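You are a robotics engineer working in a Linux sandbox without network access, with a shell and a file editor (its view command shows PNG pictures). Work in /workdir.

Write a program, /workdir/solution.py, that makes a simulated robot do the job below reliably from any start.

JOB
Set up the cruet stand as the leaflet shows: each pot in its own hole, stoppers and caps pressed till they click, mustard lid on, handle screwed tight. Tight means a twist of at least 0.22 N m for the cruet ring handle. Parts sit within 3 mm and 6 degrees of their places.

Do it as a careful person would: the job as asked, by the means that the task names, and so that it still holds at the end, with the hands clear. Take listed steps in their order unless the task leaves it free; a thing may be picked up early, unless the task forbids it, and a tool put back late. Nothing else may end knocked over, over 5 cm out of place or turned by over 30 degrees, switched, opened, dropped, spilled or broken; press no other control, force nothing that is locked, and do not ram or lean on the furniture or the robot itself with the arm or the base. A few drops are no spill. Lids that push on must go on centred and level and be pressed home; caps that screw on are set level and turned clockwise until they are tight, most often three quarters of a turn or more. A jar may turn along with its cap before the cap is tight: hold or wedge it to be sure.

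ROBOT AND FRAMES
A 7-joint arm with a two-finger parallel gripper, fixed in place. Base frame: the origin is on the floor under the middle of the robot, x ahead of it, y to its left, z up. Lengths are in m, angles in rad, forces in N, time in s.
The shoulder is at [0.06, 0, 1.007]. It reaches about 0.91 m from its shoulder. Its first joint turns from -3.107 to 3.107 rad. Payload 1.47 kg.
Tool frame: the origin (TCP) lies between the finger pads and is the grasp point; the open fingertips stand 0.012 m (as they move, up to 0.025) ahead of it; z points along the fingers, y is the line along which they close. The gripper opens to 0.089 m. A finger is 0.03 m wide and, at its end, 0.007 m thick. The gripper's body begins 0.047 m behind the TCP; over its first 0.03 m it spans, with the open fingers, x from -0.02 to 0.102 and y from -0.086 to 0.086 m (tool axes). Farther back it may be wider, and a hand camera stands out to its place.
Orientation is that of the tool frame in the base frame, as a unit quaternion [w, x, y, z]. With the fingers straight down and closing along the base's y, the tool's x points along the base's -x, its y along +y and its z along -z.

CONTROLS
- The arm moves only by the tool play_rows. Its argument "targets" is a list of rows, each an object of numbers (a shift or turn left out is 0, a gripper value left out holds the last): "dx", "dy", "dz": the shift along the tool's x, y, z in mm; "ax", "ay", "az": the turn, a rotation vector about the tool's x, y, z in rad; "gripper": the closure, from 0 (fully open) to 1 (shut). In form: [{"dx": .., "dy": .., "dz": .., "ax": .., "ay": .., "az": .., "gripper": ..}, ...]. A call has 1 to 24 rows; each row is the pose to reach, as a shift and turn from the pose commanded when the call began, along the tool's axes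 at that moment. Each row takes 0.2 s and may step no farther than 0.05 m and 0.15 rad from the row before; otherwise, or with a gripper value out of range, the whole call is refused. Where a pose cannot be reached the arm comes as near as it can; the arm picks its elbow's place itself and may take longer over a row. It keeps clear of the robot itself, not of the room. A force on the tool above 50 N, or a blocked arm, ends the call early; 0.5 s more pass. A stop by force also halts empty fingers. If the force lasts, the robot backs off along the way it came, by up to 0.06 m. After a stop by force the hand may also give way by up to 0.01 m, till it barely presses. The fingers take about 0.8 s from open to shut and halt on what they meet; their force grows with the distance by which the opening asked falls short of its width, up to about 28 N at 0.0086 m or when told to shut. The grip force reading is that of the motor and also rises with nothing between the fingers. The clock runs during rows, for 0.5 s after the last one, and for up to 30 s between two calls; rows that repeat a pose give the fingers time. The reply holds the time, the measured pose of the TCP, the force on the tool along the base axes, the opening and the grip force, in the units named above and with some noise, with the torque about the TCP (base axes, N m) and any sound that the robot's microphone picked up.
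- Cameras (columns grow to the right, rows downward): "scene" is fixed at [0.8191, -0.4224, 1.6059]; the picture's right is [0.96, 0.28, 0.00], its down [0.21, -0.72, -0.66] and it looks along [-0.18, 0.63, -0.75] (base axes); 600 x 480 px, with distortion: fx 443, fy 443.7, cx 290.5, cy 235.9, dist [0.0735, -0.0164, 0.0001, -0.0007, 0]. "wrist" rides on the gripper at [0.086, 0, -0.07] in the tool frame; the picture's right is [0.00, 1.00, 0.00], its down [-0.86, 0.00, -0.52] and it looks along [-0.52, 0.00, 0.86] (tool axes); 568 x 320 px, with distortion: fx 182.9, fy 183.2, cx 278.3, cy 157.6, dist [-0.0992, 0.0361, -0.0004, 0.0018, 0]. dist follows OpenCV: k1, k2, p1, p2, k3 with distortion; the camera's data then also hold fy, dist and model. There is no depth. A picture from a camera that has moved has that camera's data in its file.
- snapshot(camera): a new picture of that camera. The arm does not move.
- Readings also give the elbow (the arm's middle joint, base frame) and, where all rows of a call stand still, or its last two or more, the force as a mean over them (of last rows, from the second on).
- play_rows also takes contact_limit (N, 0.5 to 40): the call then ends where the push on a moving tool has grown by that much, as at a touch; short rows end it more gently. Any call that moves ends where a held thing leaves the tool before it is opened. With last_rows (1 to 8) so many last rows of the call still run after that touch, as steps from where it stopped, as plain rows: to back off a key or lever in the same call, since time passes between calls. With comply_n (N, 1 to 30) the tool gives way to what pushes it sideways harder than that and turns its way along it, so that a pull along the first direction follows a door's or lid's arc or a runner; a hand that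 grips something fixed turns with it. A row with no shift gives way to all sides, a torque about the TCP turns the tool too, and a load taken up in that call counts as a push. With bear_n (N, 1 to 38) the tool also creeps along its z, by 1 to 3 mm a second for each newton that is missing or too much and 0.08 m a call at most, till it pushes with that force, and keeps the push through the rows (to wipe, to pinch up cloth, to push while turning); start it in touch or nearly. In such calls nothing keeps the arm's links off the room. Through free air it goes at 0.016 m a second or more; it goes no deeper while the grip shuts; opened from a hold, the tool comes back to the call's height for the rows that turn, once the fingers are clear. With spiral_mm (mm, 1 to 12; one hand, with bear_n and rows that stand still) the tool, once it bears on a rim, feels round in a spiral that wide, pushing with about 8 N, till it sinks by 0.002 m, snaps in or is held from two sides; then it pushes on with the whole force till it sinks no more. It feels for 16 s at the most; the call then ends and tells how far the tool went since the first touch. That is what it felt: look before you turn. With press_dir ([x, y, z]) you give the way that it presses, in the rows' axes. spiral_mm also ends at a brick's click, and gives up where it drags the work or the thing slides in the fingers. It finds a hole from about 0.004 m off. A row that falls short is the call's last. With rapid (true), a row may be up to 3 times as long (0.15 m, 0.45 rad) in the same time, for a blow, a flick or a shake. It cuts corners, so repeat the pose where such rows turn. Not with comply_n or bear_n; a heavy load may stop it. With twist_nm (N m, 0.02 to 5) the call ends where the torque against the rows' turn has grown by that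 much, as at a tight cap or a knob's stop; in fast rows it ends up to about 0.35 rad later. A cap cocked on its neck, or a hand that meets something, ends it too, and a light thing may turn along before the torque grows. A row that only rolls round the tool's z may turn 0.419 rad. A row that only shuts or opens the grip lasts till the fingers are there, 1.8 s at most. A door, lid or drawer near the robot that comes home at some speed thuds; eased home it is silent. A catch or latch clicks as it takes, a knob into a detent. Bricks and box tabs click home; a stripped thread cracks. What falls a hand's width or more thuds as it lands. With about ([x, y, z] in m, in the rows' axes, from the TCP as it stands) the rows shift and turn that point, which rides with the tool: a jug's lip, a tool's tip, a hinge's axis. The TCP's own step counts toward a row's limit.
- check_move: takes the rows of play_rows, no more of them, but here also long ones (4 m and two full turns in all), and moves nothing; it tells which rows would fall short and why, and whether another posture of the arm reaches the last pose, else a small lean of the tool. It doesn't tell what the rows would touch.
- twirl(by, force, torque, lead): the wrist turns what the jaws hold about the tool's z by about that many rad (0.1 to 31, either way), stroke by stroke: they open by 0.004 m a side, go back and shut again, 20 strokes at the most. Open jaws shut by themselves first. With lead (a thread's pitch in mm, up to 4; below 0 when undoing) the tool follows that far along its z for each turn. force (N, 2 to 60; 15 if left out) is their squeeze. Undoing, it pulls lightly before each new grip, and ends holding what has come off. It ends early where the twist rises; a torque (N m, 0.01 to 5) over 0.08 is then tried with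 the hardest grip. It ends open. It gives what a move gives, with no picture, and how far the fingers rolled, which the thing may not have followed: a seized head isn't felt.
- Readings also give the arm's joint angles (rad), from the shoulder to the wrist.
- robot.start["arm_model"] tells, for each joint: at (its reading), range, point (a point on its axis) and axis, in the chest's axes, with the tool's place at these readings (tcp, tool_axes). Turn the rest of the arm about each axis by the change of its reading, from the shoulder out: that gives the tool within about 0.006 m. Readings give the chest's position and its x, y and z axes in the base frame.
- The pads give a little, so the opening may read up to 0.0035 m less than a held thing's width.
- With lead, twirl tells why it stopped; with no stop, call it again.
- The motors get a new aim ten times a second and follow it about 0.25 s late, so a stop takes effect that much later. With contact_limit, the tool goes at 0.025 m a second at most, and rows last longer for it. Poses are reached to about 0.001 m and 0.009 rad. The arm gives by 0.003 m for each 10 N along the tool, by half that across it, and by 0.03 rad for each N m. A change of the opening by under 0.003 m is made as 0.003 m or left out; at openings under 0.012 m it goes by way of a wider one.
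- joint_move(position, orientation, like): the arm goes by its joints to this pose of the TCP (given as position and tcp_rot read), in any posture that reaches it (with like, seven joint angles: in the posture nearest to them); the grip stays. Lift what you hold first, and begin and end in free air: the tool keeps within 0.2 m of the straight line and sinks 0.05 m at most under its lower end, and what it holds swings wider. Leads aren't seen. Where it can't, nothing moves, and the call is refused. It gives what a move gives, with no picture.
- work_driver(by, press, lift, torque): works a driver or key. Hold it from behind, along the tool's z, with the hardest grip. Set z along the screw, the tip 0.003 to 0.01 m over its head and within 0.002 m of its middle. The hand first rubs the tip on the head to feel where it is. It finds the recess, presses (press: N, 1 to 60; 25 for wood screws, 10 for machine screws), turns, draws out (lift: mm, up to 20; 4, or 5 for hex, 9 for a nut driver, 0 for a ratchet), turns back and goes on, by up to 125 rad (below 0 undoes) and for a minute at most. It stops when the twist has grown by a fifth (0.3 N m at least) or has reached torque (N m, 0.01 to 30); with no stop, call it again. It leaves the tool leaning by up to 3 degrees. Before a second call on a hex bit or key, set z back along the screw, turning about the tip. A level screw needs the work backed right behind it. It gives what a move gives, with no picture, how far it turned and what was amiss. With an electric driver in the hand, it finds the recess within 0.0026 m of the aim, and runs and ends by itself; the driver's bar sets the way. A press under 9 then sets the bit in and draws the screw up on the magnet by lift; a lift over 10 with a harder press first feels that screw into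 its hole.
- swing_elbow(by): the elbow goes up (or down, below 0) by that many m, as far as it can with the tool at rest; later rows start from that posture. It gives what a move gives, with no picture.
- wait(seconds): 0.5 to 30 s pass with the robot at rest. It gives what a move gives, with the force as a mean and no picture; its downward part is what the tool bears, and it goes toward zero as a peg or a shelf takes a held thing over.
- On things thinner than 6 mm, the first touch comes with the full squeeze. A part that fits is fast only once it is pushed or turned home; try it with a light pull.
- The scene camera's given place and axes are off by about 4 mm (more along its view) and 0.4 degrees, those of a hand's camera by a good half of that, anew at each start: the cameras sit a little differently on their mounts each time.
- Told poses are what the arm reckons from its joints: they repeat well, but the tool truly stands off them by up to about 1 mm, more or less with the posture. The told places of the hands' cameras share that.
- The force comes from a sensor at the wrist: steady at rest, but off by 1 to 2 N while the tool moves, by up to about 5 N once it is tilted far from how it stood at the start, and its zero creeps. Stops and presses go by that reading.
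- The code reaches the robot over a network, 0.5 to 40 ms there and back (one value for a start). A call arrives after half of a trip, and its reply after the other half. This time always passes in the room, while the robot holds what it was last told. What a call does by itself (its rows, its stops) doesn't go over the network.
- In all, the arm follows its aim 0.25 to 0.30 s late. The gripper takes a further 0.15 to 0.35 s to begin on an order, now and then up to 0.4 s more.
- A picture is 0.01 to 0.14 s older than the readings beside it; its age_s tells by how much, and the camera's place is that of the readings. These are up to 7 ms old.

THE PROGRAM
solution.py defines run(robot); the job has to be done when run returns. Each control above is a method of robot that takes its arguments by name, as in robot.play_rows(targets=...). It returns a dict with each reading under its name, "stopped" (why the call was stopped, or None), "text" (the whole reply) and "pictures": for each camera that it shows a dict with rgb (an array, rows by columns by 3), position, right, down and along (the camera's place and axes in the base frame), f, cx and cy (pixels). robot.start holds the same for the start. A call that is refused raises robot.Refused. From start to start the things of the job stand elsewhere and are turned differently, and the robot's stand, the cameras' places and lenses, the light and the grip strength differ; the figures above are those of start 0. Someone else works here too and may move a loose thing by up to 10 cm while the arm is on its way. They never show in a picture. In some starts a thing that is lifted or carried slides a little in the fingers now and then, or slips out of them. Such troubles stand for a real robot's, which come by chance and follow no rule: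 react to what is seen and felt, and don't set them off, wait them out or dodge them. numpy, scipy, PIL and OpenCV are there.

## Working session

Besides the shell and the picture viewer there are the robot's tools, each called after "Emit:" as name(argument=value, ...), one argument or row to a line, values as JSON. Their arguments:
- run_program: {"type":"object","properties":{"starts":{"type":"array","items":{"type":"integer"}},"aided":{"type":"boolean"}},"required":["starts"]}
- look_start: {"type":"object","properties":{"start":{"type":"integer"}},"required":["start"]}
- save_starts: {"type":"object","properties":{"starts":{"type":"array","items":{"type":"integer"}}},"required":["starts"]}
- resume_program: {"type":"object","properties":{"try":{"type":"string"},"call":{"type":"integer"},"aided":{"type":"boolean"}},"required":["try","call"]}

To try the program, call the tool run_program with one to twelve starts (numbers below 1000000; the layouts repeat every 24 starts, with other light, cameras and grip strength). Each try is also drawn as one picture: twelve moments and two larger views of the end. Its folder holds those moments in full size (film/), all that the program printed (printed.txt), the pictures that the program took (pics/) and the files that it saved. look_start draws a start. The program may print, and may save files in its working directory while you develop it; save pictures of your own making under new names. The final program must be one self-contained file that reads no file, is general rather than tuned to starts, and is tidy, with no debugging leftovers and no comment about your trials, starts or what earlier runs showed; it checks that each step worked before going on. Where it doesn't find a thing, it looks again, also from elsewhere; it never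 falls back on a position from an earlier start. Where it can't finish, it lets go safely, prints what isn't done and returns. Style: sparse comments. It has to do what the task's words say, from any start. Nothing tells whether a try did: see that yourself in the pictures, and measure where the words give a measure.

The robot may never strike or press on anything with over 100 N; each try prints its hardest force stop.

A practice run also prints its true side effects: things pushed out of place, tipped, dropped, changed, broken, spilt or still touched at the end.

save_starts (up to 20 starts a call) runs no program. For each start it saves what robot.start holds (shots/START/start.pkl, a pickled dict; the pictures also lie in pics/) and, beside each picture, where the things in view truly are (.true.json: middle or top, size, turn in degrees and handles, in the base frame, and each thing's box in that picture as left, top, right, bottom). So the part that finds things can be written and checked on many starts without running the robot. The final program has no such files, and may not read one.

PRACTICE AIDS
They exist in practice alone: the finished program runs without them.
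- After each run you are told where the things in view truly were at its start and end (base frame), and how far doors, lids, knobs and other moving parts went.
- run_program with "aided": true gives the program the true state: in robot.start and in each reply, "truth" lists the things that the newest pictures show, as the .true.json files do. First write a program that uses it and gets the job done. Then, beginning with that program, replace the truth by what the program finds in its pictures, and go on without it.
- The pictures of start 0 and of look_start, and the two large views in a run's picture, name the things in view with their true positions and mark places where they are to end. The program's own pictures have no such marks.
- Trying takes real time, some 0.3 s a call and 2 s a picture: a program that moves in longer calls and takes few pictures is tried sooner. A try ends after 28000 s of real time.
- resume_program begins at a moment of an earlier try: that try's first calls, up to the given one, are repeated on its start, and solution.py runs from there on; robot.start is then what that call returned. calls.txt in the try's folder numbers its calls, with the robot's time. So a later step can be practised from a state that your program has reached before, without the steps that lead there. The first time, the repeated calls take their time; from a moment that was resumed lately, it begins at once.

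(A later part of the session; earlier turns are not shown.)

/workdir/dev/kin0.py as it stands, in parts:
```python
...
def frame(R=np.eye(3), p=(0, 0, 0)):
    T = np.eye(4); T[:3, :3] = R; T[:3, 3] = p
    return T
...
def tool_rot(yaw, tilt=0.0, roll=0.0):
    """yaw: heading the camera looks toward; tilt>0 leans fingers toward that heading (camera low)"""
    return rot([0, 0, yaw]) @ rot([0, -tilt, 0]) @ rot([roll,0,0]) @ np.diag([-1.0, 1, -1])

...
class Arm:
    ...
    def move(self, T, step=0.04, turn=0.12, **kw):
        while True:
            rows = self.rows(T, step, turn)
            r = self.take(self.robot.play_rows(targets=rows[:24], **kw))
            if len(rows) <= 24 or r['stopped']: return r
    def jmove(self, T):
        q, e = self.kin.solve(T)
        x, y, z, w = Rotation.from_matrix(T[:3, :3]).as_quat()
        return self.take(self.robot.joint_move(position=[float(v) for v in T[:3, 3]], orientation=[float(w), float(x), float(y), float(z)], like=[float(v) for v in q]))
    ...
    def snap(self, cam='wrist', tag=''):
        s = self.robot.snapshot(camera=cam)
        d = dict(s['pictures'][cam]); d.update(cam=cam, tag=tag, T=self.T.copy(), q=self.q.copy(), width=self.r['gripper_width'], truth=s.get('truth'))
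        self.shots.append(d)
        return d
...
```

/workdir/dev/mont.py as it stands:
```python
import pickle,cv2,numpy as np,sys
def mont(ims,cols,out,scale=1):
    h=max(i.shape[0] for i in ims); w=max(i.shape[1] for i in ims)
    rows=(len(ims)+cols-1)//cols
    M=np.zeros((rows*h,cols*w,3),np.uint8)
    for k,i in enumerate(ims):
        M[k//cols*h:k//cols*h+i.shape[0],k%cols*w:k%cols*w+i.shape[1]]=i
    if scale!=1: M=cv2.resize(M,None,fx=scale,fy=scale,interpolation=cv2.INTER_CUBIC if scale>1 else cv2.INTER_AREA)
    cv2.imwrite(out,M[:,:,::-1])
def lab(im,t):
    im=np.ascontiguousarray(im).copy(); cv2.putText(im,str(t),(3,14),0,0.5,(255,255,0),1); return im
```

View /workdir/view/a.png

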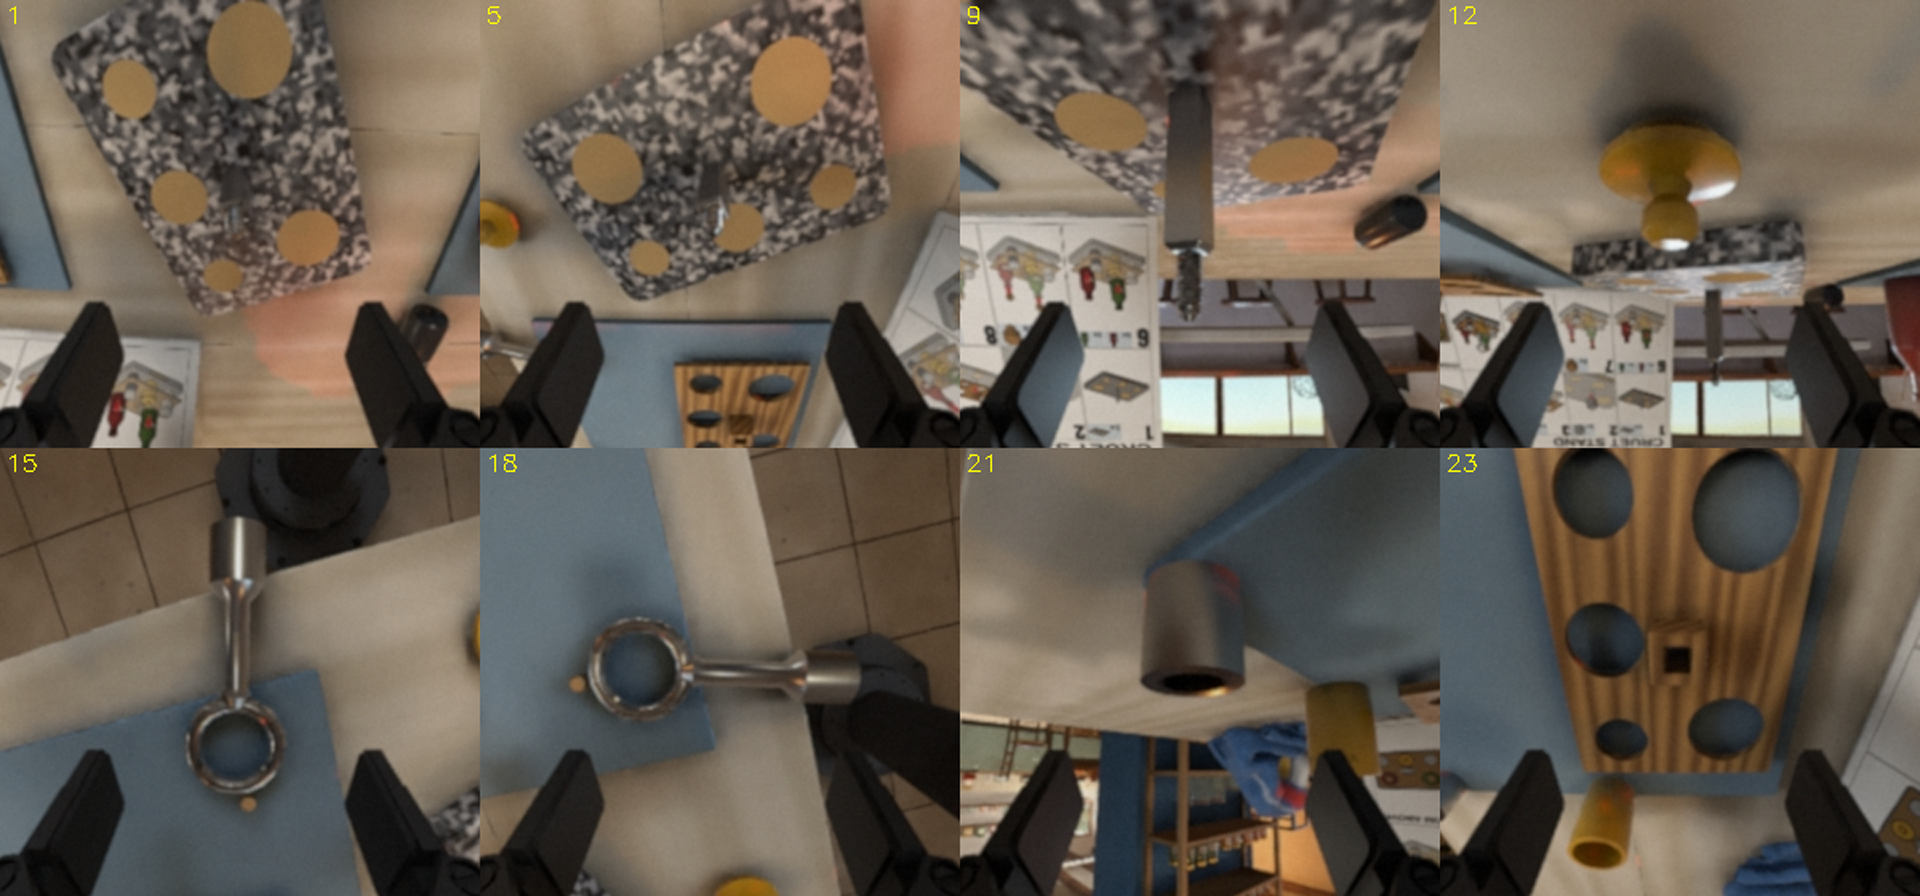

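View /workdir/view/b.png

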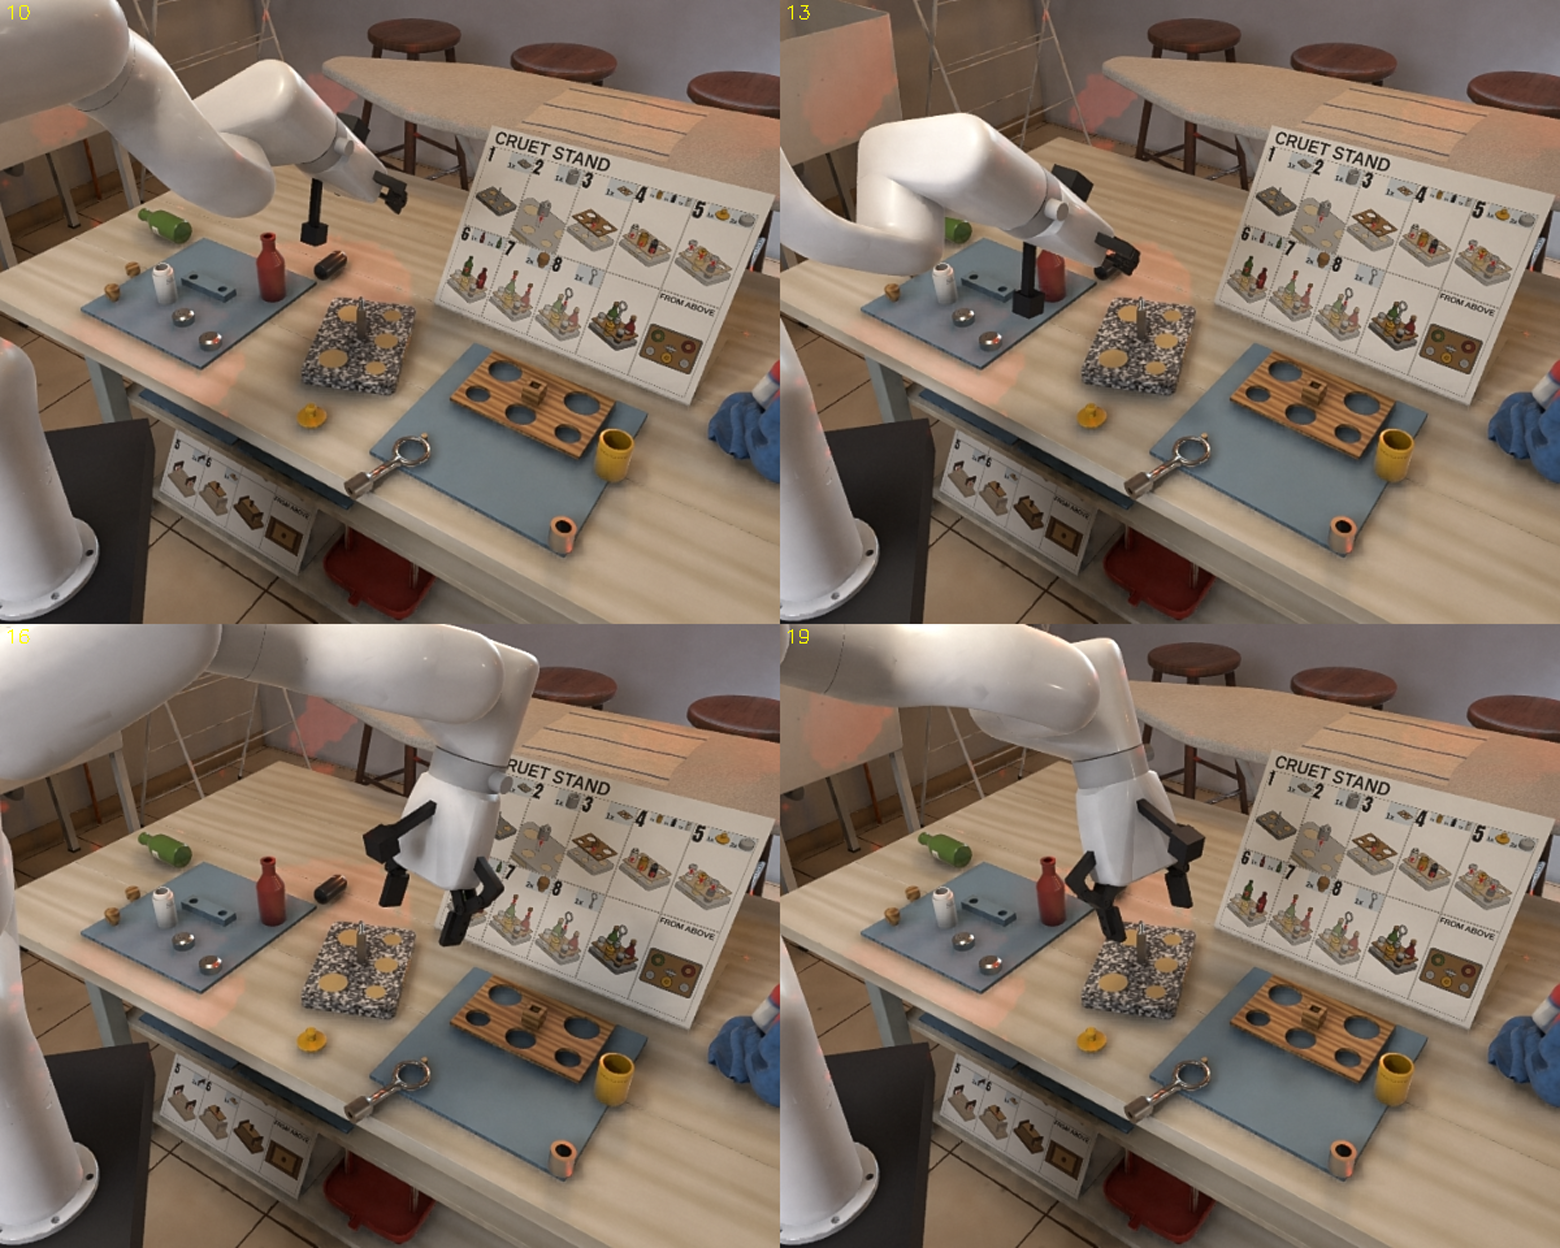

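Emit:
run_program(
  starts=[2],
  aided=true,
)

```text
start 2: the program crashed; ended at 26 s after 20 calls; force stops 0; side effects: cr lid is still touched; picture: runs/006_start2/film.png
truly, at the start (base frame, m): cruet stand foot middle [0.476, 0.311, 0.789], turned 67.0 degrees; cruet spacer sleeve middle [0.633, -0.088, 0.762], turned -179.0 degrees; cruet gallery plate middle [0.683, 0.131, 0.771], turned -46.0 degrees; stoneware oil cruet middle [0.167, 0.732, 0.763], turned -139.0 degrees; stoneware vinegar cruet middle [0.354, 0.472, 0.805], turned 124.0 degrees; china salt pot middle [0.181, 0.491, 0.78], turned 57.0 degrees; china pepper pot middle [0.461, 0.537, 0.756], turned -44.0 degrees; stoneware mustard pot middle [0.736, 0.002, 0.775], turned -35.0 degrees; mustard pot lid middle [0.381, 0.167, 0.754], turned -81.0 degrees; cruet stopper middle [0.096, 0.507, 0.762], turned -121.0 degrees; cruet stopper middle [0.121, 0.583, 0.754], turned 33.0 degrees; shaker cap middle [0.208, 0.426, 0.757], turned 48.0 degrees; shaker cap middle [0.249, 0.355, 0.757], turned 15.0 degrees; cruet ring handle middle [0.467, 0.057, 0.754], turned 118.0 degrees; cruet pot board middle [0.237, 0.498, 0.751], turned -45.0 degrees
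truly, at the end (base frame, m): cruet stand foot middle [0.476, 0.311, 0.789], turned 67.0 degrees; cruet spacer sleeve middle [0.633, -0.088, 0.762], turned -179.0 degrees; cruet gallery plate middle [0.683, 0.131, 0.771], turned -46.0 degrees; stoneware oil cruet middle [0.167, 0.732, 0.763], turned -139.0 degrees; china pepper pot middle [0.461, 0.537, 0.756], turned -44.0 degrees; stoneware mustard pot middle [0.736, 0.002, 0.775], turned -35.0 degrees; mustard pot lid middle [0.326, -0.361, 1.304], turned -29.0 degrees; cruet ring handle middle [0.467, 0.057, 0.754], turned 118.0 degrees
Traceback (most recent call last):
  File "/workdir/dev/e2.py", line 43, in run
    do('lid',th['mustard pot lid'][0],0.8,0.783,0.025,0.05)
    ~~^^^^^^^^^^^^^^^^^^^^^^^^^^^^^^^^^^^^^^^^^^^^^^^^^^^^^
  File "/workdir/dev/e2.py", line 36, in do
    A.jmove(frame(R,[c[0],c[1],1.05]))
    ~~~~~~~^^^^^^^^^^^^^^^^^^^^^^^^^^^
  File "/workdir/dev/kin0.py", line 86, in jmove
    return self.take(self.robot.joint_move(position=[float(v) for v in T[:3, 3]], orientation=[float(w), float(x), float(y), float(z)], like=[float(v) for v in q]))
                     ~~~~~~~~~~~~~~~~~~~~~^^^^^^^^^^^^^^^^^^^^^^^^^^^^^^^^^^^^^^^^^^^^^^^^^^^^^^^^^^^^^^^^^^^^^^^^^^^^^^^^^^^^^^^^^^^^^^^^^^^^^^^^^^^^^^^^^^^^^^^^^
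Refused: it found no way there; nothing moved
```

```bash
cd /workdir; cat /tmp/load.txt; R=$(ls -d runs/* | tail -1); grep -vE "^(chest|joint|elbow|tcp_rot|moment|grasp_f|gripper_w|position)" $R/log.txt; python3 -c "
import sys;sys.path.insert(0,'dev')
from mont import *
S=pickle.load(open('$R/shots.pkl','rb'))
print([(i,s['tag']) for i,s in enumerate(S)])
mont([lab(s['rgb'],i) for i,s in enumerate(S) if s['cam']=='scene'],6,'view/a.png',0.5)
"
```

```text
0.00 0.00 0.00 1/130 1403
0.00 0.00 0.00 2/130 1405
0.00 0.00 0.00 2/128 1408
lid 0.0157 27.9 [-0.2, 0.0, 0.1]
lid 0.0157 [-0.08, 0.02, -0.14]Traceback (most recent call last):
  File "<string>", line 4, in <module>
    S=pickle.load(open('runs/006_start2/shots.pkl','rb'))
                  ~~~~^^^^^^^^^^^^^^^^^^^^^^^^^^^^^^^^^^
FileNotFoundError: [Errno 2] No such file or directory: 'runs/006_start2/shots.pkl'
```

View /workdir/view/a.png

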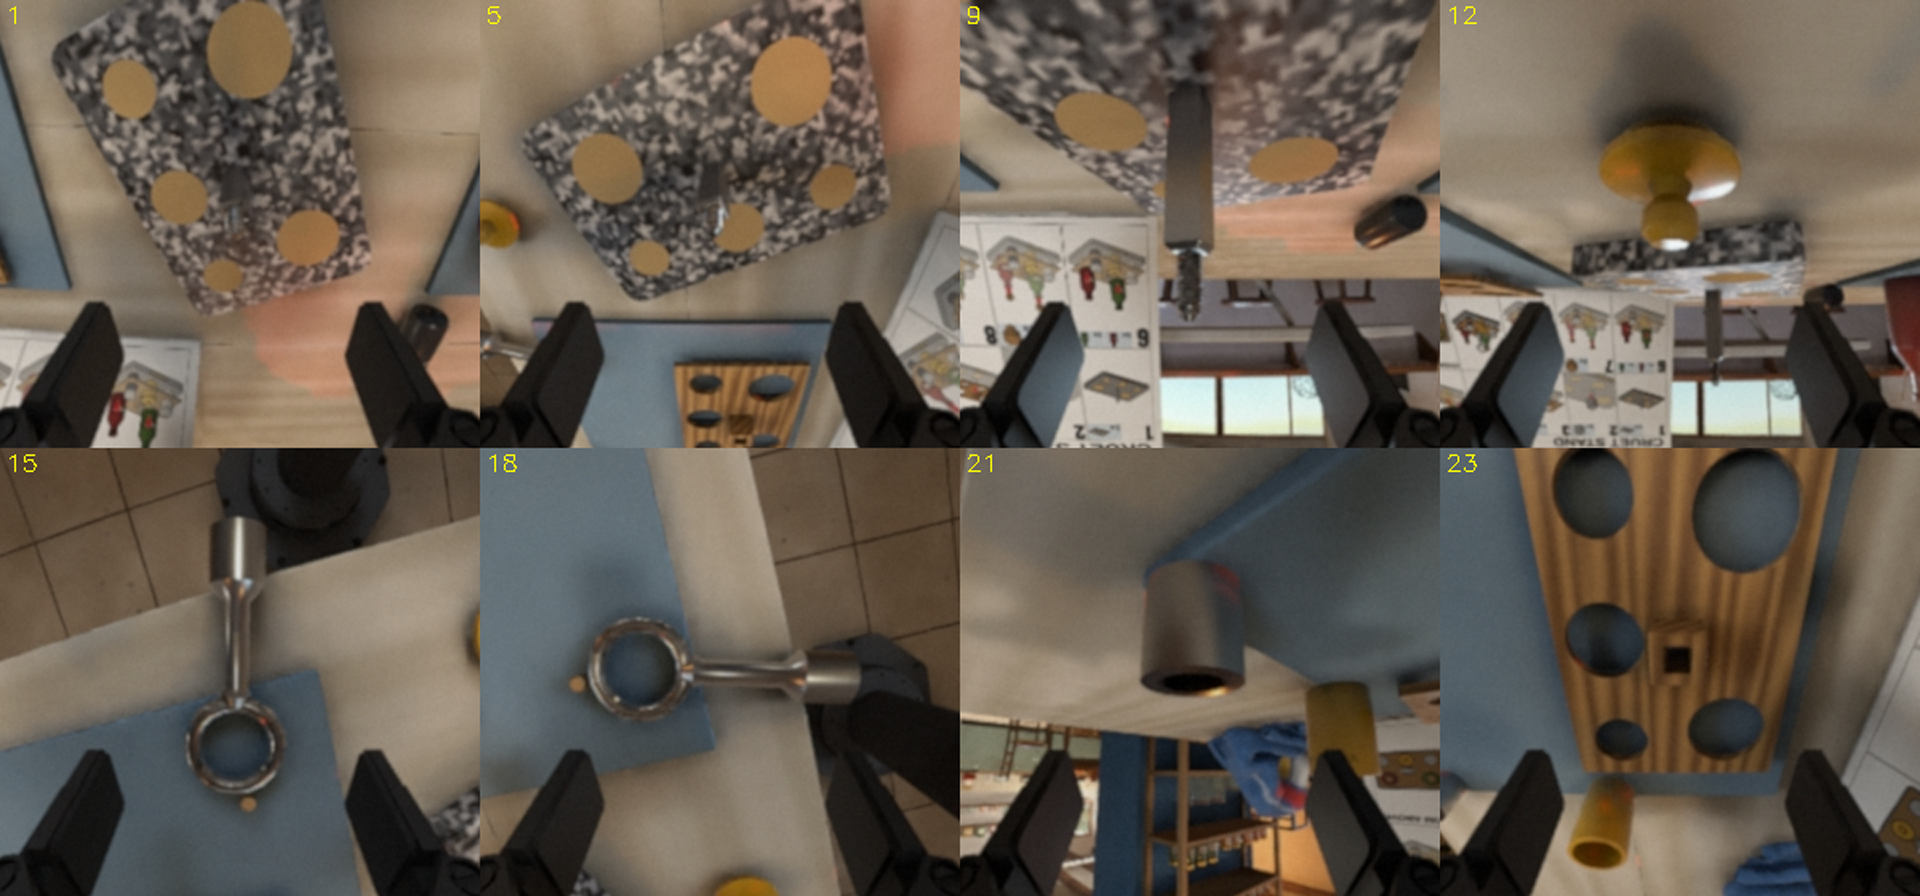

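```bash
cd /workdir; R=runs/006_start2; ls $R/pics | grep png | tr '\n' ' '; python3 -c "
import sys,glob;sys.path.insert(0,'dev')
from mont import *
F=sorted(glob.glob('$R/pics/*scene.png'))[1:]
mont([cv2.imread(f)[:,:,::-1] for f in F],3,'view/a.png',0.8)
"
```

```text
000_scene.png 000_wrist.png 005_wrist.png 007_wrist.png 012_wrist.png 016_scene.png 019_scene.png 022_scene.png 
```

View /workdir/view/a.png

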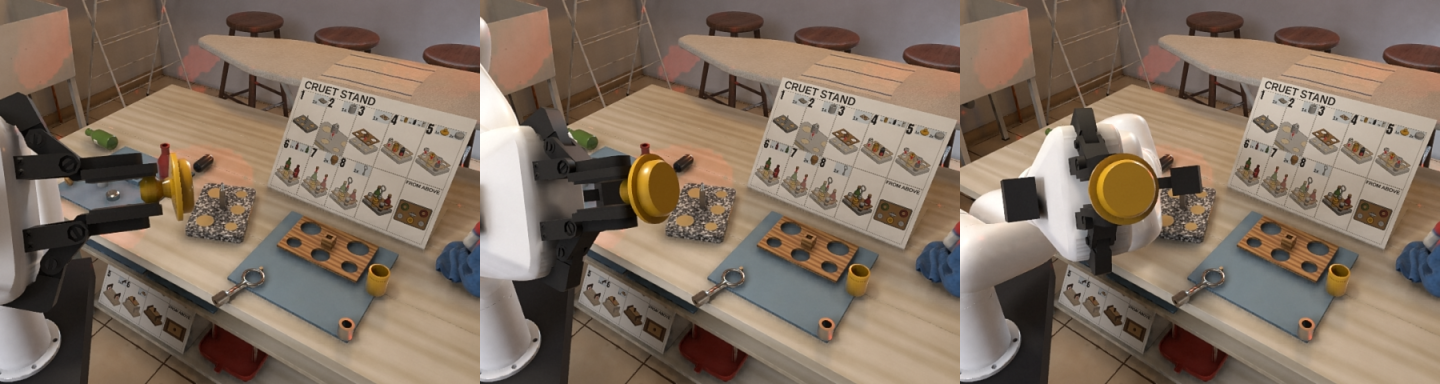

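```bash
cd /workdir/dev; python3 - <<'EOF'
s=open('e2.py').read()
s=s.replace("""                A.jmove(T) if k==0 else A.move(T)""","""                A.jmove(T) if k==0 else A.move(T)
                if k==0: T0=T""")
s=s.replace("""            A.snap('scene',name)
""","""            A.snap('scene',name)
        A.move(T0)
""")
s=s.replace("""        show(name,off)
        A.jmove(frame(R,[c[0],c[1],1.05]))""","""        W=frame(tool_rot(0.0),[0.42,0.0,1.15])
        go(W)
        show(name,off)
        go(W)
        go(frame(R,[c[0],c[1],1.05]))""")
s=s.replace("""    def do(""","""    def go(T):
        try: A.jmove(T)
        except robot.Refused: print('refused',file=log); A.move(T)
    def do(""").replace("A.jmove(frame(R,[c[0],c[1],1.02]))","go(frame(R,[c[0],c[1],1.02]))")
s+="""    c=th['cruet ring handle'][0]; a=np.radians(118-90)
    do('handle',c-0.015*np.array([np.cos(a),np.sin(a),0]),a,0.769,0.02,0.05)
"""
open('e2.py','w').write(s)
EOF
```

```text
(no output)
```

Emit:
run_program(
  starts=[2],
  aided=true,
)

```text
start 2: the program ran to its end; ended at 471 s after 304 calls; force stops 0; side effects: none; picture: runs/007_start2/film.png
truly, at the start (base frame, m): cruet stand foot middle [0.476, 0.311, 0.789], turned 67.0 degrees; cruet spacer sleeve middle [0.633, -0.088, 0.762], turned -179.0 degrees; cruet gallery plate middle [0.683, 0.131, 0.771], turned -46.0 degrees; stoneware oil cruet middle [0.167, 0.732, 0.763], turned -139.0 degrees; stoneware vinegar cruet middle [0.354, 0.472, 0.805], turned 124.0 degrees; china salt pot middle [0.181, 0.491, 0.78], turned 57.0 degrees; china pepper pot middle [0.461, 0.537, 0.756], turned -44.0 degrees; stoneware mustard pot middle [0.736, 0.002, 0.775], turned -35.0 degrees; mustard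 pot lid middle [0.381, 0.167, 0.754], turned -81.0 degrees; cruet stopper middle [0.096, 0.507, 0.762], turned -121.0 degrees; cruet stopper middle [0.121, 0.583, 0.754], turned 33.0 degrees; shaker cap middle [0.208, 0.426, 0.757], turned 48.0 degrees; shaker cap middle [0.249, 0.355, 0.757], turned 15.0 degrees; cruet ring handle middle [0.467, 0.057, 0.754], turned 118.0 degrees; cruet pot board middle [0.237, 0.498, 0.751], turned -45.0 degrees
truly, at the end (base frame, m): cruet stand foot middle [0.476, 0.311, 0.789], turned 67.0 degrees; cruet spacer sleeve middle [0.633, -0.088, 0.762], turned -179.0 degrees; cruet gallery plate middle [0.682, 0.13, 0.771], turned -46.0 degrees; stoneware oil cruet middle [0.167, 0.732, 0.763], turned -139.0 degrees; stoneware vinegar cruet middle [0.353, 0.469, 0.805], turned 125.0 degrees; china salt pot middle [0.182, 0.491, 0.78], turned 58.0 degrees; china pepper pot middle [0.461, 0.537, 0.756], turned -44.0 degrees; stoneware mustard pot middle [0.736, 0.002, 0.775], turned -35.0 degrees; mustard pot lid middle [0.381, 0.167, 0.754], turned -80.0 degrees; cruet stopper middle [0.096, 0.507, 0.762], turned -121.0 degrees; cruet stopper middle [0.121, 0.583, 0.754], turned 32.0 degrees; shaker cap middle [0.208, 0.425, 0.757], turned 48.0 degrees; shaker cap middle [0.249, 0.355, 0.757], turned 15.0 degrees; cruet ring handle middle [0.467, 0.057, 0.754], turned 118.0 degrees; cruet gallery board middle [0.641, 0.091, 0.75], turned -46.0 degrees
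```

```bash
cd /workdir; R=$(ls -d runs/* | tail -1); grep -vE "^(chest|joint|elbow|tcp_rot|moment|grasp_f|gripper_w|position)" $R/log.txt; python3 -c "
import sys;sys.path.insert(0,'dev')
from mont import *
S=pickle.load(open('$R/shots.pkl','rb'))
print([(i,s['tag']) for i,s in enumerate(S) if s['cam']=='scene'])
mont([lab(s['rgb'][100:380,30:400],i) for i,s in enumerate(S) if s['cam']=='scene'],6,'view/c.png',0.85)
"
```

```text
lid 0.0157 27.9 [0.1, 0.2, 0.2]
lid 0.0157 [-0.01, 0.09, -0.2]
lid clock: 38.9
ft_force: [-0.1, 0.3, 0.1]
stopped in row 5: the force on the tool changed by as much as was asked; the commanded pose now lies on the row's line, as far along as the tool got
cap 0.034 27.6 [-0.1, 0.3, 0.1]
cap 0.034 [0.12, 0.01, -0.12]
cap clock: 91.0
ft_force: [-0.4, 0.2, 0.5]
stopped in row 4: the force on the tool changed by as much as was asked; the commanded pose now lies on the row's line, as far along as the tool got
stopper 0.0232 28.0 [-0.2, 0.1, 0.1]
stopper 0.0232 [0.09, 0.06, -0.27]
refused
ref stopper it found no way there; nothing moved
refused
stopper clock: 122.5
ft_force: [-0.1, 0.6, 0.1]
stopped in row 4: the force on the tool changed by as much as was asked; the commanded pose now lies on the row's line, as far along as the tool got
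salt 0.0328 28.0 [0.2, -0.2, 0.2]
salt 0.0328 [0.15, 0.05, -0.8]
salt clock: 175.0
ft_force: [0.0, 0.2, 0.5]
stopped in row 5: the force on the tool changed by as much as was asked; the commanded pose now lies on the row's line, as far along as the tool got
vinegar 0.0268 28.1 [0.1, 0.3, 0.5]
vinegar 0.0268 [0.05, 0.17, -1.53]
vinegar clock: 222.1
ft_force: [0.0, 0.5, 0.1]
stopped in row 4: the force on the tool changed by as much as was asked; the commanded pose now lies on the row's line, as far along as the tool got
sleeve 0.0281 27.7 [-0.1, 0.1, -0.2]
sleeve 0.0281 [0.03, 0.13, -0.32]
sleeve clock: 266.4
ft_force: [-0.1, 0.3, 0.3]
stopped in row 5: the force on the tool changed by as much as was asked; the commanded pose now lies on the row's line, as far along as the tool got
refused
mustard 0.0 23.2 [0.2, 0.0, 0.0]
mustard 0.0 [0.08, 0.22, 0.03]
refused
mustard clock: 370.2
ft_force: [0.0, 0.2, 0.3]
out of reach, approached as far as the arm can: row 2 (row 2: joint 7 at its end (1 is at the shoulder); short by 0.004 m and 0.017 rad)
gallery 0.0259 28.2 [-0.3, 0.2, 1.0]
gallery 0.0259 [0.01, 0.04, -0.85]
gallery clock: 423.4
ft_force: [0.4, 0.4, 0.1]
stopped in row 5: the force on the tool changed by as much as was asked; the commanded pose now lies on the row's line, as far along as the tool got
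handle 0.0121 27.9 [-0.1, -0.1, 0.4]
handle 0.0115 [0.02, 0.1, -1.25]
handle clock: 467.4
ft_force: [-0.2, -0.1, 0.4]
stopped in row 5: the force on the tool changed by as much as was asked; the commanded pose now lies on the row's line, as far along as the tool got
[(3, 'lid'), (4, 'lid'), (5, 'lid'), (9, 'cap'), (10, 'cap'), (11, 'cap'), (18, 'salt'), (19, 'salt'), (20, 'salt'), (24, 'vinegar'), (25, 'vinegar'), (26, 'vinegar'), (30, 'sleeve'), (31, 'sleeve'), (32, 'sleeve'), (36, 'mustard'), (37, 'mustard'), (38, 'mustard'), (42, 'gallery'), (43, 'gallery'), (44, 'gallery'), (48, 'handle'), (49, 'handle'), (50, 'handle')]
```

View /workdir/view/c.png

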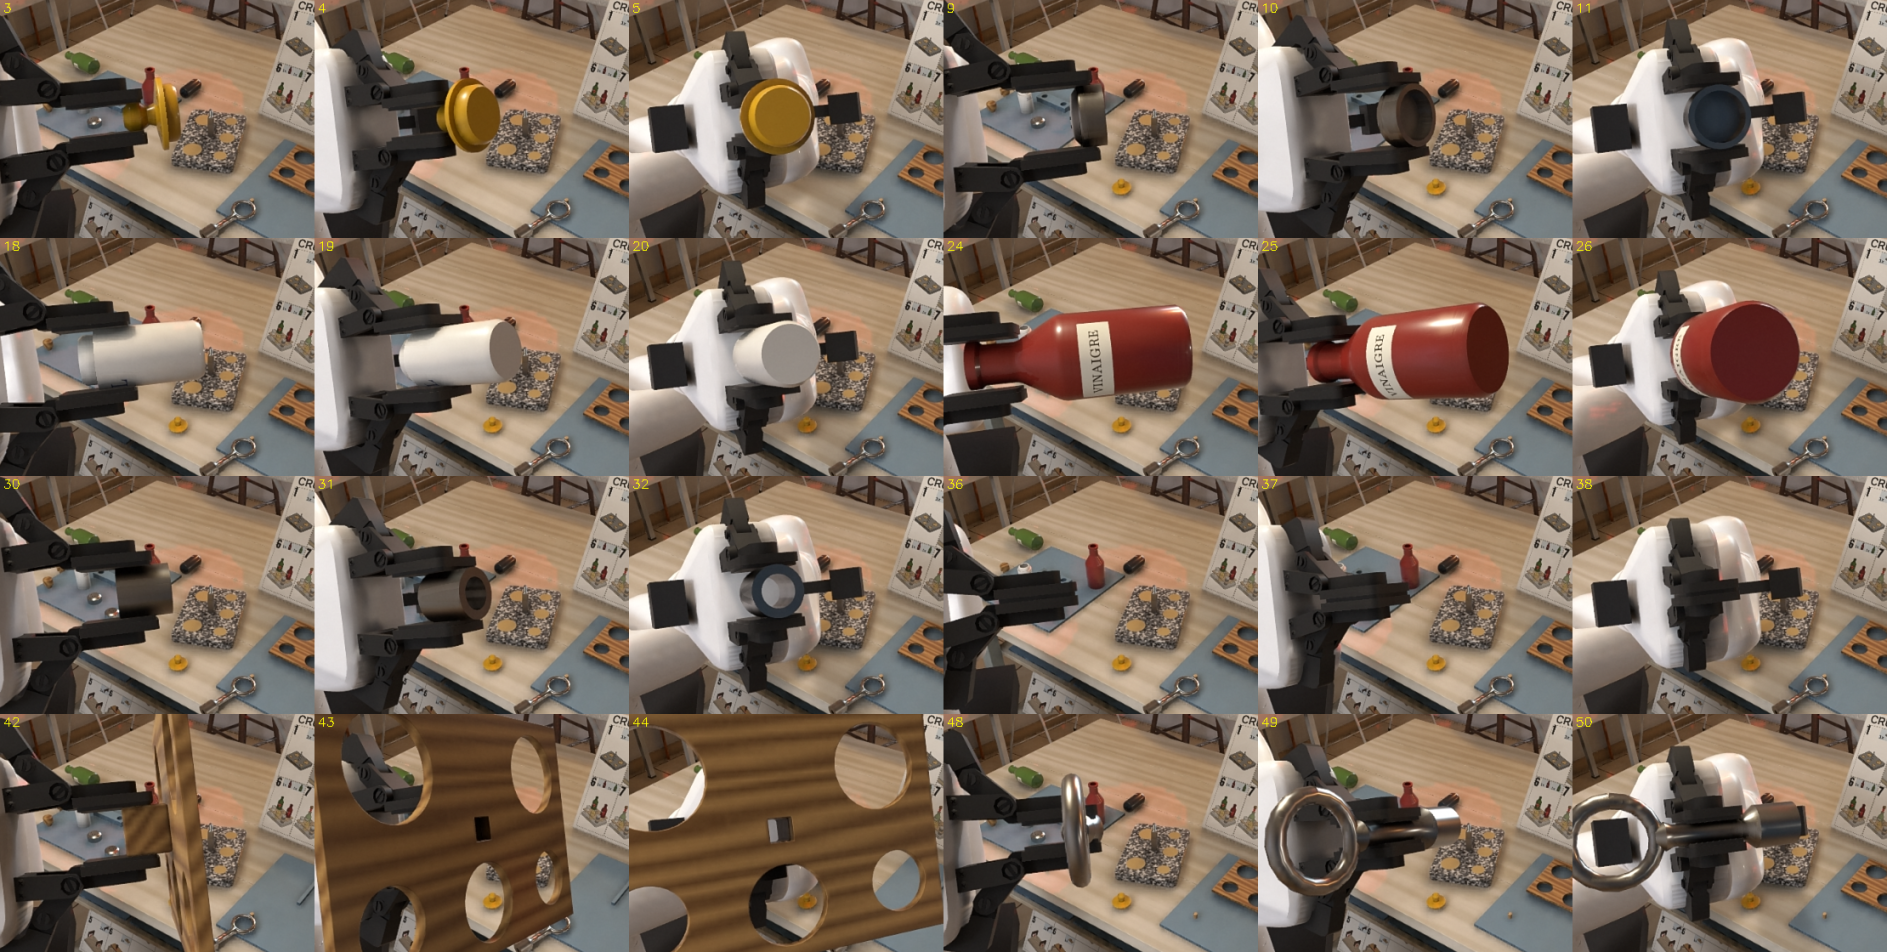

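```bash
cd /workdir; cat > dev/geo0.py <<'EOF'
from kin0 import *
from mont import *
def proj(c,P):
    R=np.array([c['right'],c['down'],c['along']]); X=(P-c['position'])@R.T
    x=X[...,0]/X[...,2]; y=X[...,1]/X[...,2]; k1,k2,p1,p2,k3=c['dist']; r2=x*x+y*y
    s=1+k1*r2+k2*r2*r2+k3*r2**3
    return np.stack([c['f']*(x*s+2*p1*x*y+p2*(r2+2*x*x))+c['cx'], c['fy']*(y*s+p1*(r2+2*y*y)+2*p2*x*y)+c['cy']],-1)
def rect(c,o,eu,ev,ur,vr,k=8,grid=5,gain=1.0):
    u=np.arange(ur[0]*k,ur[1]*k)/k; v=np.arange(vr[0]*k,vr[1]*k)/k
    P=o+1e-3*(u[None,:,None]*eu+v[:,None,None]*ev)
    m=proj(c,P).astype('f')
    im=cv2.remap(c['rgb'],m[...,0],m[...,1],cv2.INTER_CUBIC)
    im=(255*(im/255.)**(1/gain)).astype(np.uint8)
    for a in range(int(np.ceil(ur[0]/grid))*grid,ur[1],grid):
        for b in range(int(np.ceil(vr[0]/grid))*grid,vr[1],grid):
            x,y=int((a-ur[0])*k),int((b-vr[0])*k)
            cv2.circle(im,(x,y),1,(0,255,255) if a%10 or b%10 else (255,0,255),-1)
        if a%10==0: cv2.putText(im,str(a),(int((a-ur[0])*k)-8,12),0,0.4,(0,255,255),1)
    for b in range(int(np.ceil(vr[0]/10))*10,vr[1],10): cv2.putText(im,str(b),(0,int((b-vr[0])*k)+4),0,0.4,(0,255,255),1)
    return im
EOF
python3 -c "
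import sys;sys.path.insert(0,'dev')
from geo0 import *
S=pickle.load(open('runs/007_start2/shots.pkl','rb'))
def side(i,ur,vr=(-28,28),k=8):
    T=S[i]['T']; return rect(S[i],T[:3,3],T[:3,2],T[:3,1],ur,vr,k,gain=1.4)
def face(i,z,vr=(-28,28),k=8):
    T=S[i]['T']; return rect(S[i],T[:3,3]+z*1e-3*T[:3,2],T[:3,0],T[:3,1],vr,vr,k,gain=1.6)
a=np.hstack([side(3,(0,56)),side(9,(0,56)),side(18,(-10,70)),side(42,(0,48))])
b=np.hstack([side(24,(-10,122)),face(11,29),face(32,34,(-28,28))])
mont([a,b],1,'view/a.png')
"
```

```text
(no output)
```

View /workdir/view/a.png

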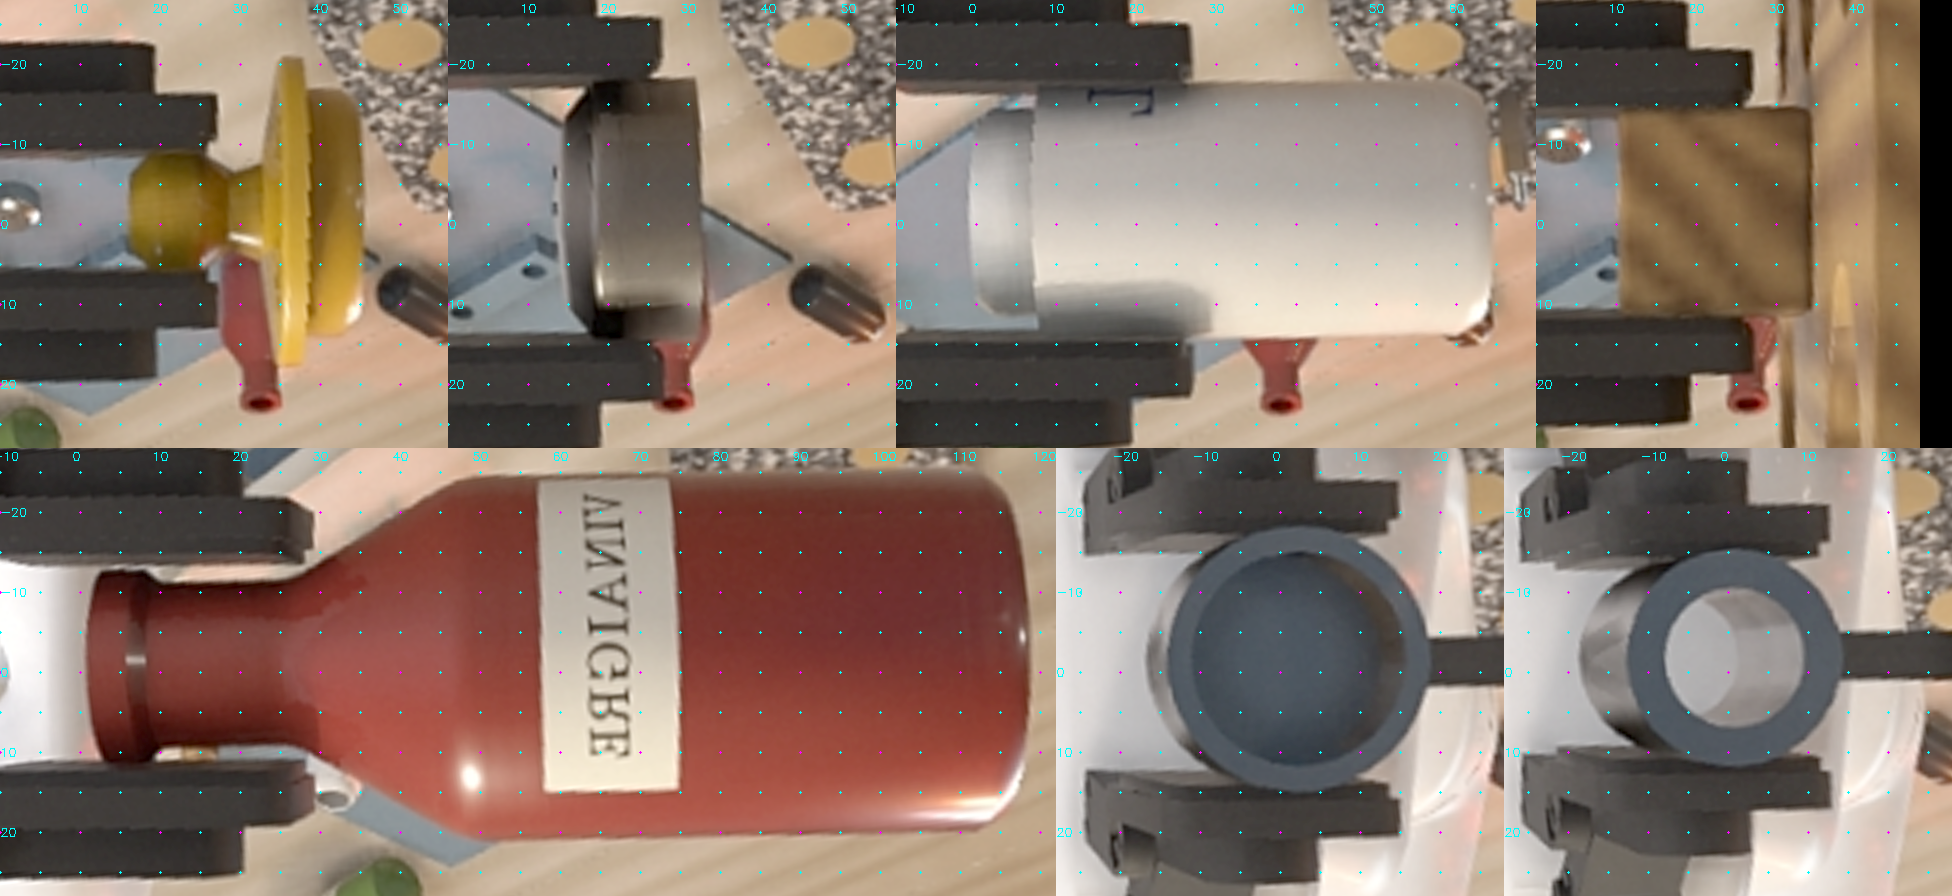

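```bash
cd /workdir; cat > dev/cal0.py <<'EOF'
from geo0 import *
from scipy.optimize import least_squares
from scipy.ndimage import map_coordinates
def corr(c,x):
    R=np.array([c['right'],c['down'],c['along']]).T
    d=dict(c); d['position']=c['position']+R@x[:3]*1e-3
    R2=R@rot(x[3:6]*1e-3*5); d['right'],d['down'],d['along']=R2.T
    return d
S=pickle.load(open('runs/005_start2/shots.pkl','rb'))
V=S[:9]
a=np.radians(67); ex=np.array([np.cos(a),np.sin(a),0]); ey=np.cross(UP,ex); o=np.array([0.476,0.311,0.0])
g=np.array([(u,v) for u in np.arange(-90,91,2.) for v in np.arange(-60,61,2.) if np.hypot(u,v)>35])*1e-3
P0=o+g[:,:1]*ex+g[:,1:]*ey
x=np.r_[np.zeros(6),760,np.zeros(6*len(V))]
def cams(x): return [corr(corr(c,x[:6]),x[7+6*i:13+6*i]) for i,c in enumerate(V)]
for sig,free in ((4,0),(2,0),(1,0),(0.7,0),(0.7,1)):
    G=[]
    for c in V:
        im=c['rgb'].astype('f').mean(2); b=cv2.GaussianBlur(im,(0,0),sig)/ (cv2.GaussianBlur(im,(0,0),sig*3+3)+5)
        G.append(b)
    def samp(x):
        P=P0+UP*x[6]*1e-3
        uv=[proj(c,P) for c in cams(x)]
        return np.array([map_coordinates(b,[u[:,1],u[:,0]],order=1) for b,u in zip(G,uv)]),np.array(uv)
    I,uv=samp(x); W=(uv[...,1]>4)&(uv[...,1]<185)&(uv[...,0]>4)&(uv[...,0]<563)
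    def res(y):
        z=x.copy(); z[:len(y)]=y
        I,_=samp(z); m=(I*W).sum(0)/(W.sum(0)+1e-9)
        return np.r_[((I-m)*W).ravel()/0.3,z[7:]/0.5*2]
    r=least_squares(res,x[:len(x) if free else 7],loss='soft_l1',f_scale=0.3,diff_step=None,x_scale=1.0,max_nfev=12,jac=lambda y:np.array([(res(y+0.05*e)-res(y-0.05*e))/0.1 for e in np.eye(len(y))]).T)
    x[:len(r.x)]=r.x; print(sig,np.round(x[:7],2),r.cost)
print(np.round(x[7:].reshape(-1,6),2))
C=cams(x)
pickle.dump((x,C),open('view/cal005.pkl','wb'))
ims=[rect(c,o+UP*x[6]*1e-3,ex,ey,(-110,110),(-80,80),4,grid=1000).astype('f') for c in C[:8:2]]
M=np.median(ims,0).astype(np.uint8)
cv2.imwrite('view/foot.png',M[:,:,::-1])
f=M.astype('f'); m=cv2.GaussianBlur((f[...,0]-f[...,2])/(f.sum(2)+10),(0,0),1)
th=(np.percentile(m,50)+np.percentile(m,95))/2
n,l,st,ce=cv2.connectedComponentsWithStats((m>th).astype(np.uint8))
for s,c in zip(st[1:],ce[1:]):
    if s[4]>2000: print(np.round(c/4-[110,80],2),np.sqrt(s[4]/np.pi)/4)
EOF
PYTHONPATH=dev python3 dev/cal0.py
```

```text
Traceback (most recent call last):
  File "/workdir/dev/cal0.py", line 1, in <module>
    from geo0 import *
  File "/workdir/dev/geo0.py", line 1, in <module>
    from kin0 import *
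  File "/workdir/dev/kin0.py", line 1, in <module>
    import numpy as np, cv2, pickle
ModuleNotFoundError: No module named 'cv2'
```

```bash
cd /workdir; echo $PYTHONPATH; python3 dev/cal0.py
```

```text
4 [ 1.3100e+00 -3.4400e+00 -2.2500e+00 -6.0800e+00  3.5000e-01  6.8000e-01
  7.5846e+02] 258.73580303358284
2 [ 1.6500e+00 -2.3000e-01  2.5600e+00 -2.3400e+00  6.0000e-02  4.5000e-01
  7.6075e+02] 268.6733668242745
1 [ 1.660e+00  1.130e+00  4.320e+00 -9.100e-01  3.000e-02  4.400e-01
  7.622e+02] 260.74643116774877
0.7 [ 1.6600e+00  1.1900e+00  4.3900e+00 -8.6000e-01  2.0000e-02  4.5000e-01
  7.6227e+02] 262.21613099623806
0.7 [ 1.6700e+00  1.1300e+00  4.2300e+00 -9.5000e-01  1.0000e-02  4.4000e-01
  7.6224e+02] 243.5148385781643
[[-0.01  0.07 -0.33 -0.03 -0.02 -0.01]
 [ 0.06 -0.08  0.08  0.04  0.04  0.02]
 [-0.02  0.08 -0.07 -0.04 -0.04  0.01]
 [-0.06 -0.02 -0.02  0.01 -0.05 -0.01]
 [ 0.05 -0.01  0.    0.01  0.05  0.01]
 [-0.14 -0.07  0.3   0.04 -0.07 -0.03]
 [ 0.02 -0.01 -0.09  0.03  0.03 -0.  ]
 [ 0.07  0.05  0.28 -0.06  0.14 -0.02]
 [-0.02 -0.01 -0.   -0.01 -0.03  0.03]]
[ -1.02 -39.08] 18.01600988199202
[ 65.34 -35.85] 14.925720471484132
[-67.02 -37.01] 14.352222305158374
[104.12  22.57] 20.73636582187265
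[-59.29  29.62] 21.214859997086794
[57.39 30.51] 22.833129545318055
```

```bash
cd /workdir; cat > dev/t1.py <<'EOF'
from geo0 import *
x,C=pickle.load(open('view/cal005.pkl','rb'))
def corr(c,x):
    R=np.array([c['right'],c['down'],c['along']]).T
    d=dict(c); d['position']=c['position']+R@x[:3]*1e-3
    R2=R@rot(x[3:6]*1e-3*5); d['right'],d['down'],d['along']=R2.T
    return d
S=[corr(c,x[:6]) for c in pickle.load(open('runs/005_start2/shots.pkl','rb'))]
a=np.radians(67); ex=np.array([np.cos(a),np.sin(a),0]); ey=np.cross(UP,ex); o=np.array([0.476,0.311,0.7622])
A=rect(C[1],o,ex,ey,(-110,110),(-80,80),4,grid=10)
a=np.radians(-46); gx=np.array([np.cos(a),np.sin(a),0]); gy=np.cross(UP,gx)
B=rect(S[22],np.array([0.683,0.131,0.762]),gx,gy,(-110,110),(-80,80),4,grid=10)
f=np.array([np.cos(0.8),np.sin(0.8),0]); s=np.cross(UP,f)
D=rect(S[9],o*[1,1,0]+UP*0.74,UP,s,(10,110),(-22,22),8,gain=1.3)
a=np.radians(28); hx=np.array([np.cos(a),np.sin(a),0]); hy=np.cross(UP,hx)
E=rect(S[15],np.array([0.467,0.057,0.754]),hx,hy,(-70,70),(-30,30),7,gain=1.3)
mont([np.hstack([A,B]),np.hstack([np.pad(D,((0,68),(0,0),(0,0))),E])],1,'view/a.png')
M=cv2.imread('view/a.png'); cv2.imwrite('view/a.png',M[:1060])
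EOF
python3 dev/t1.py
```

```text
(no output)
```

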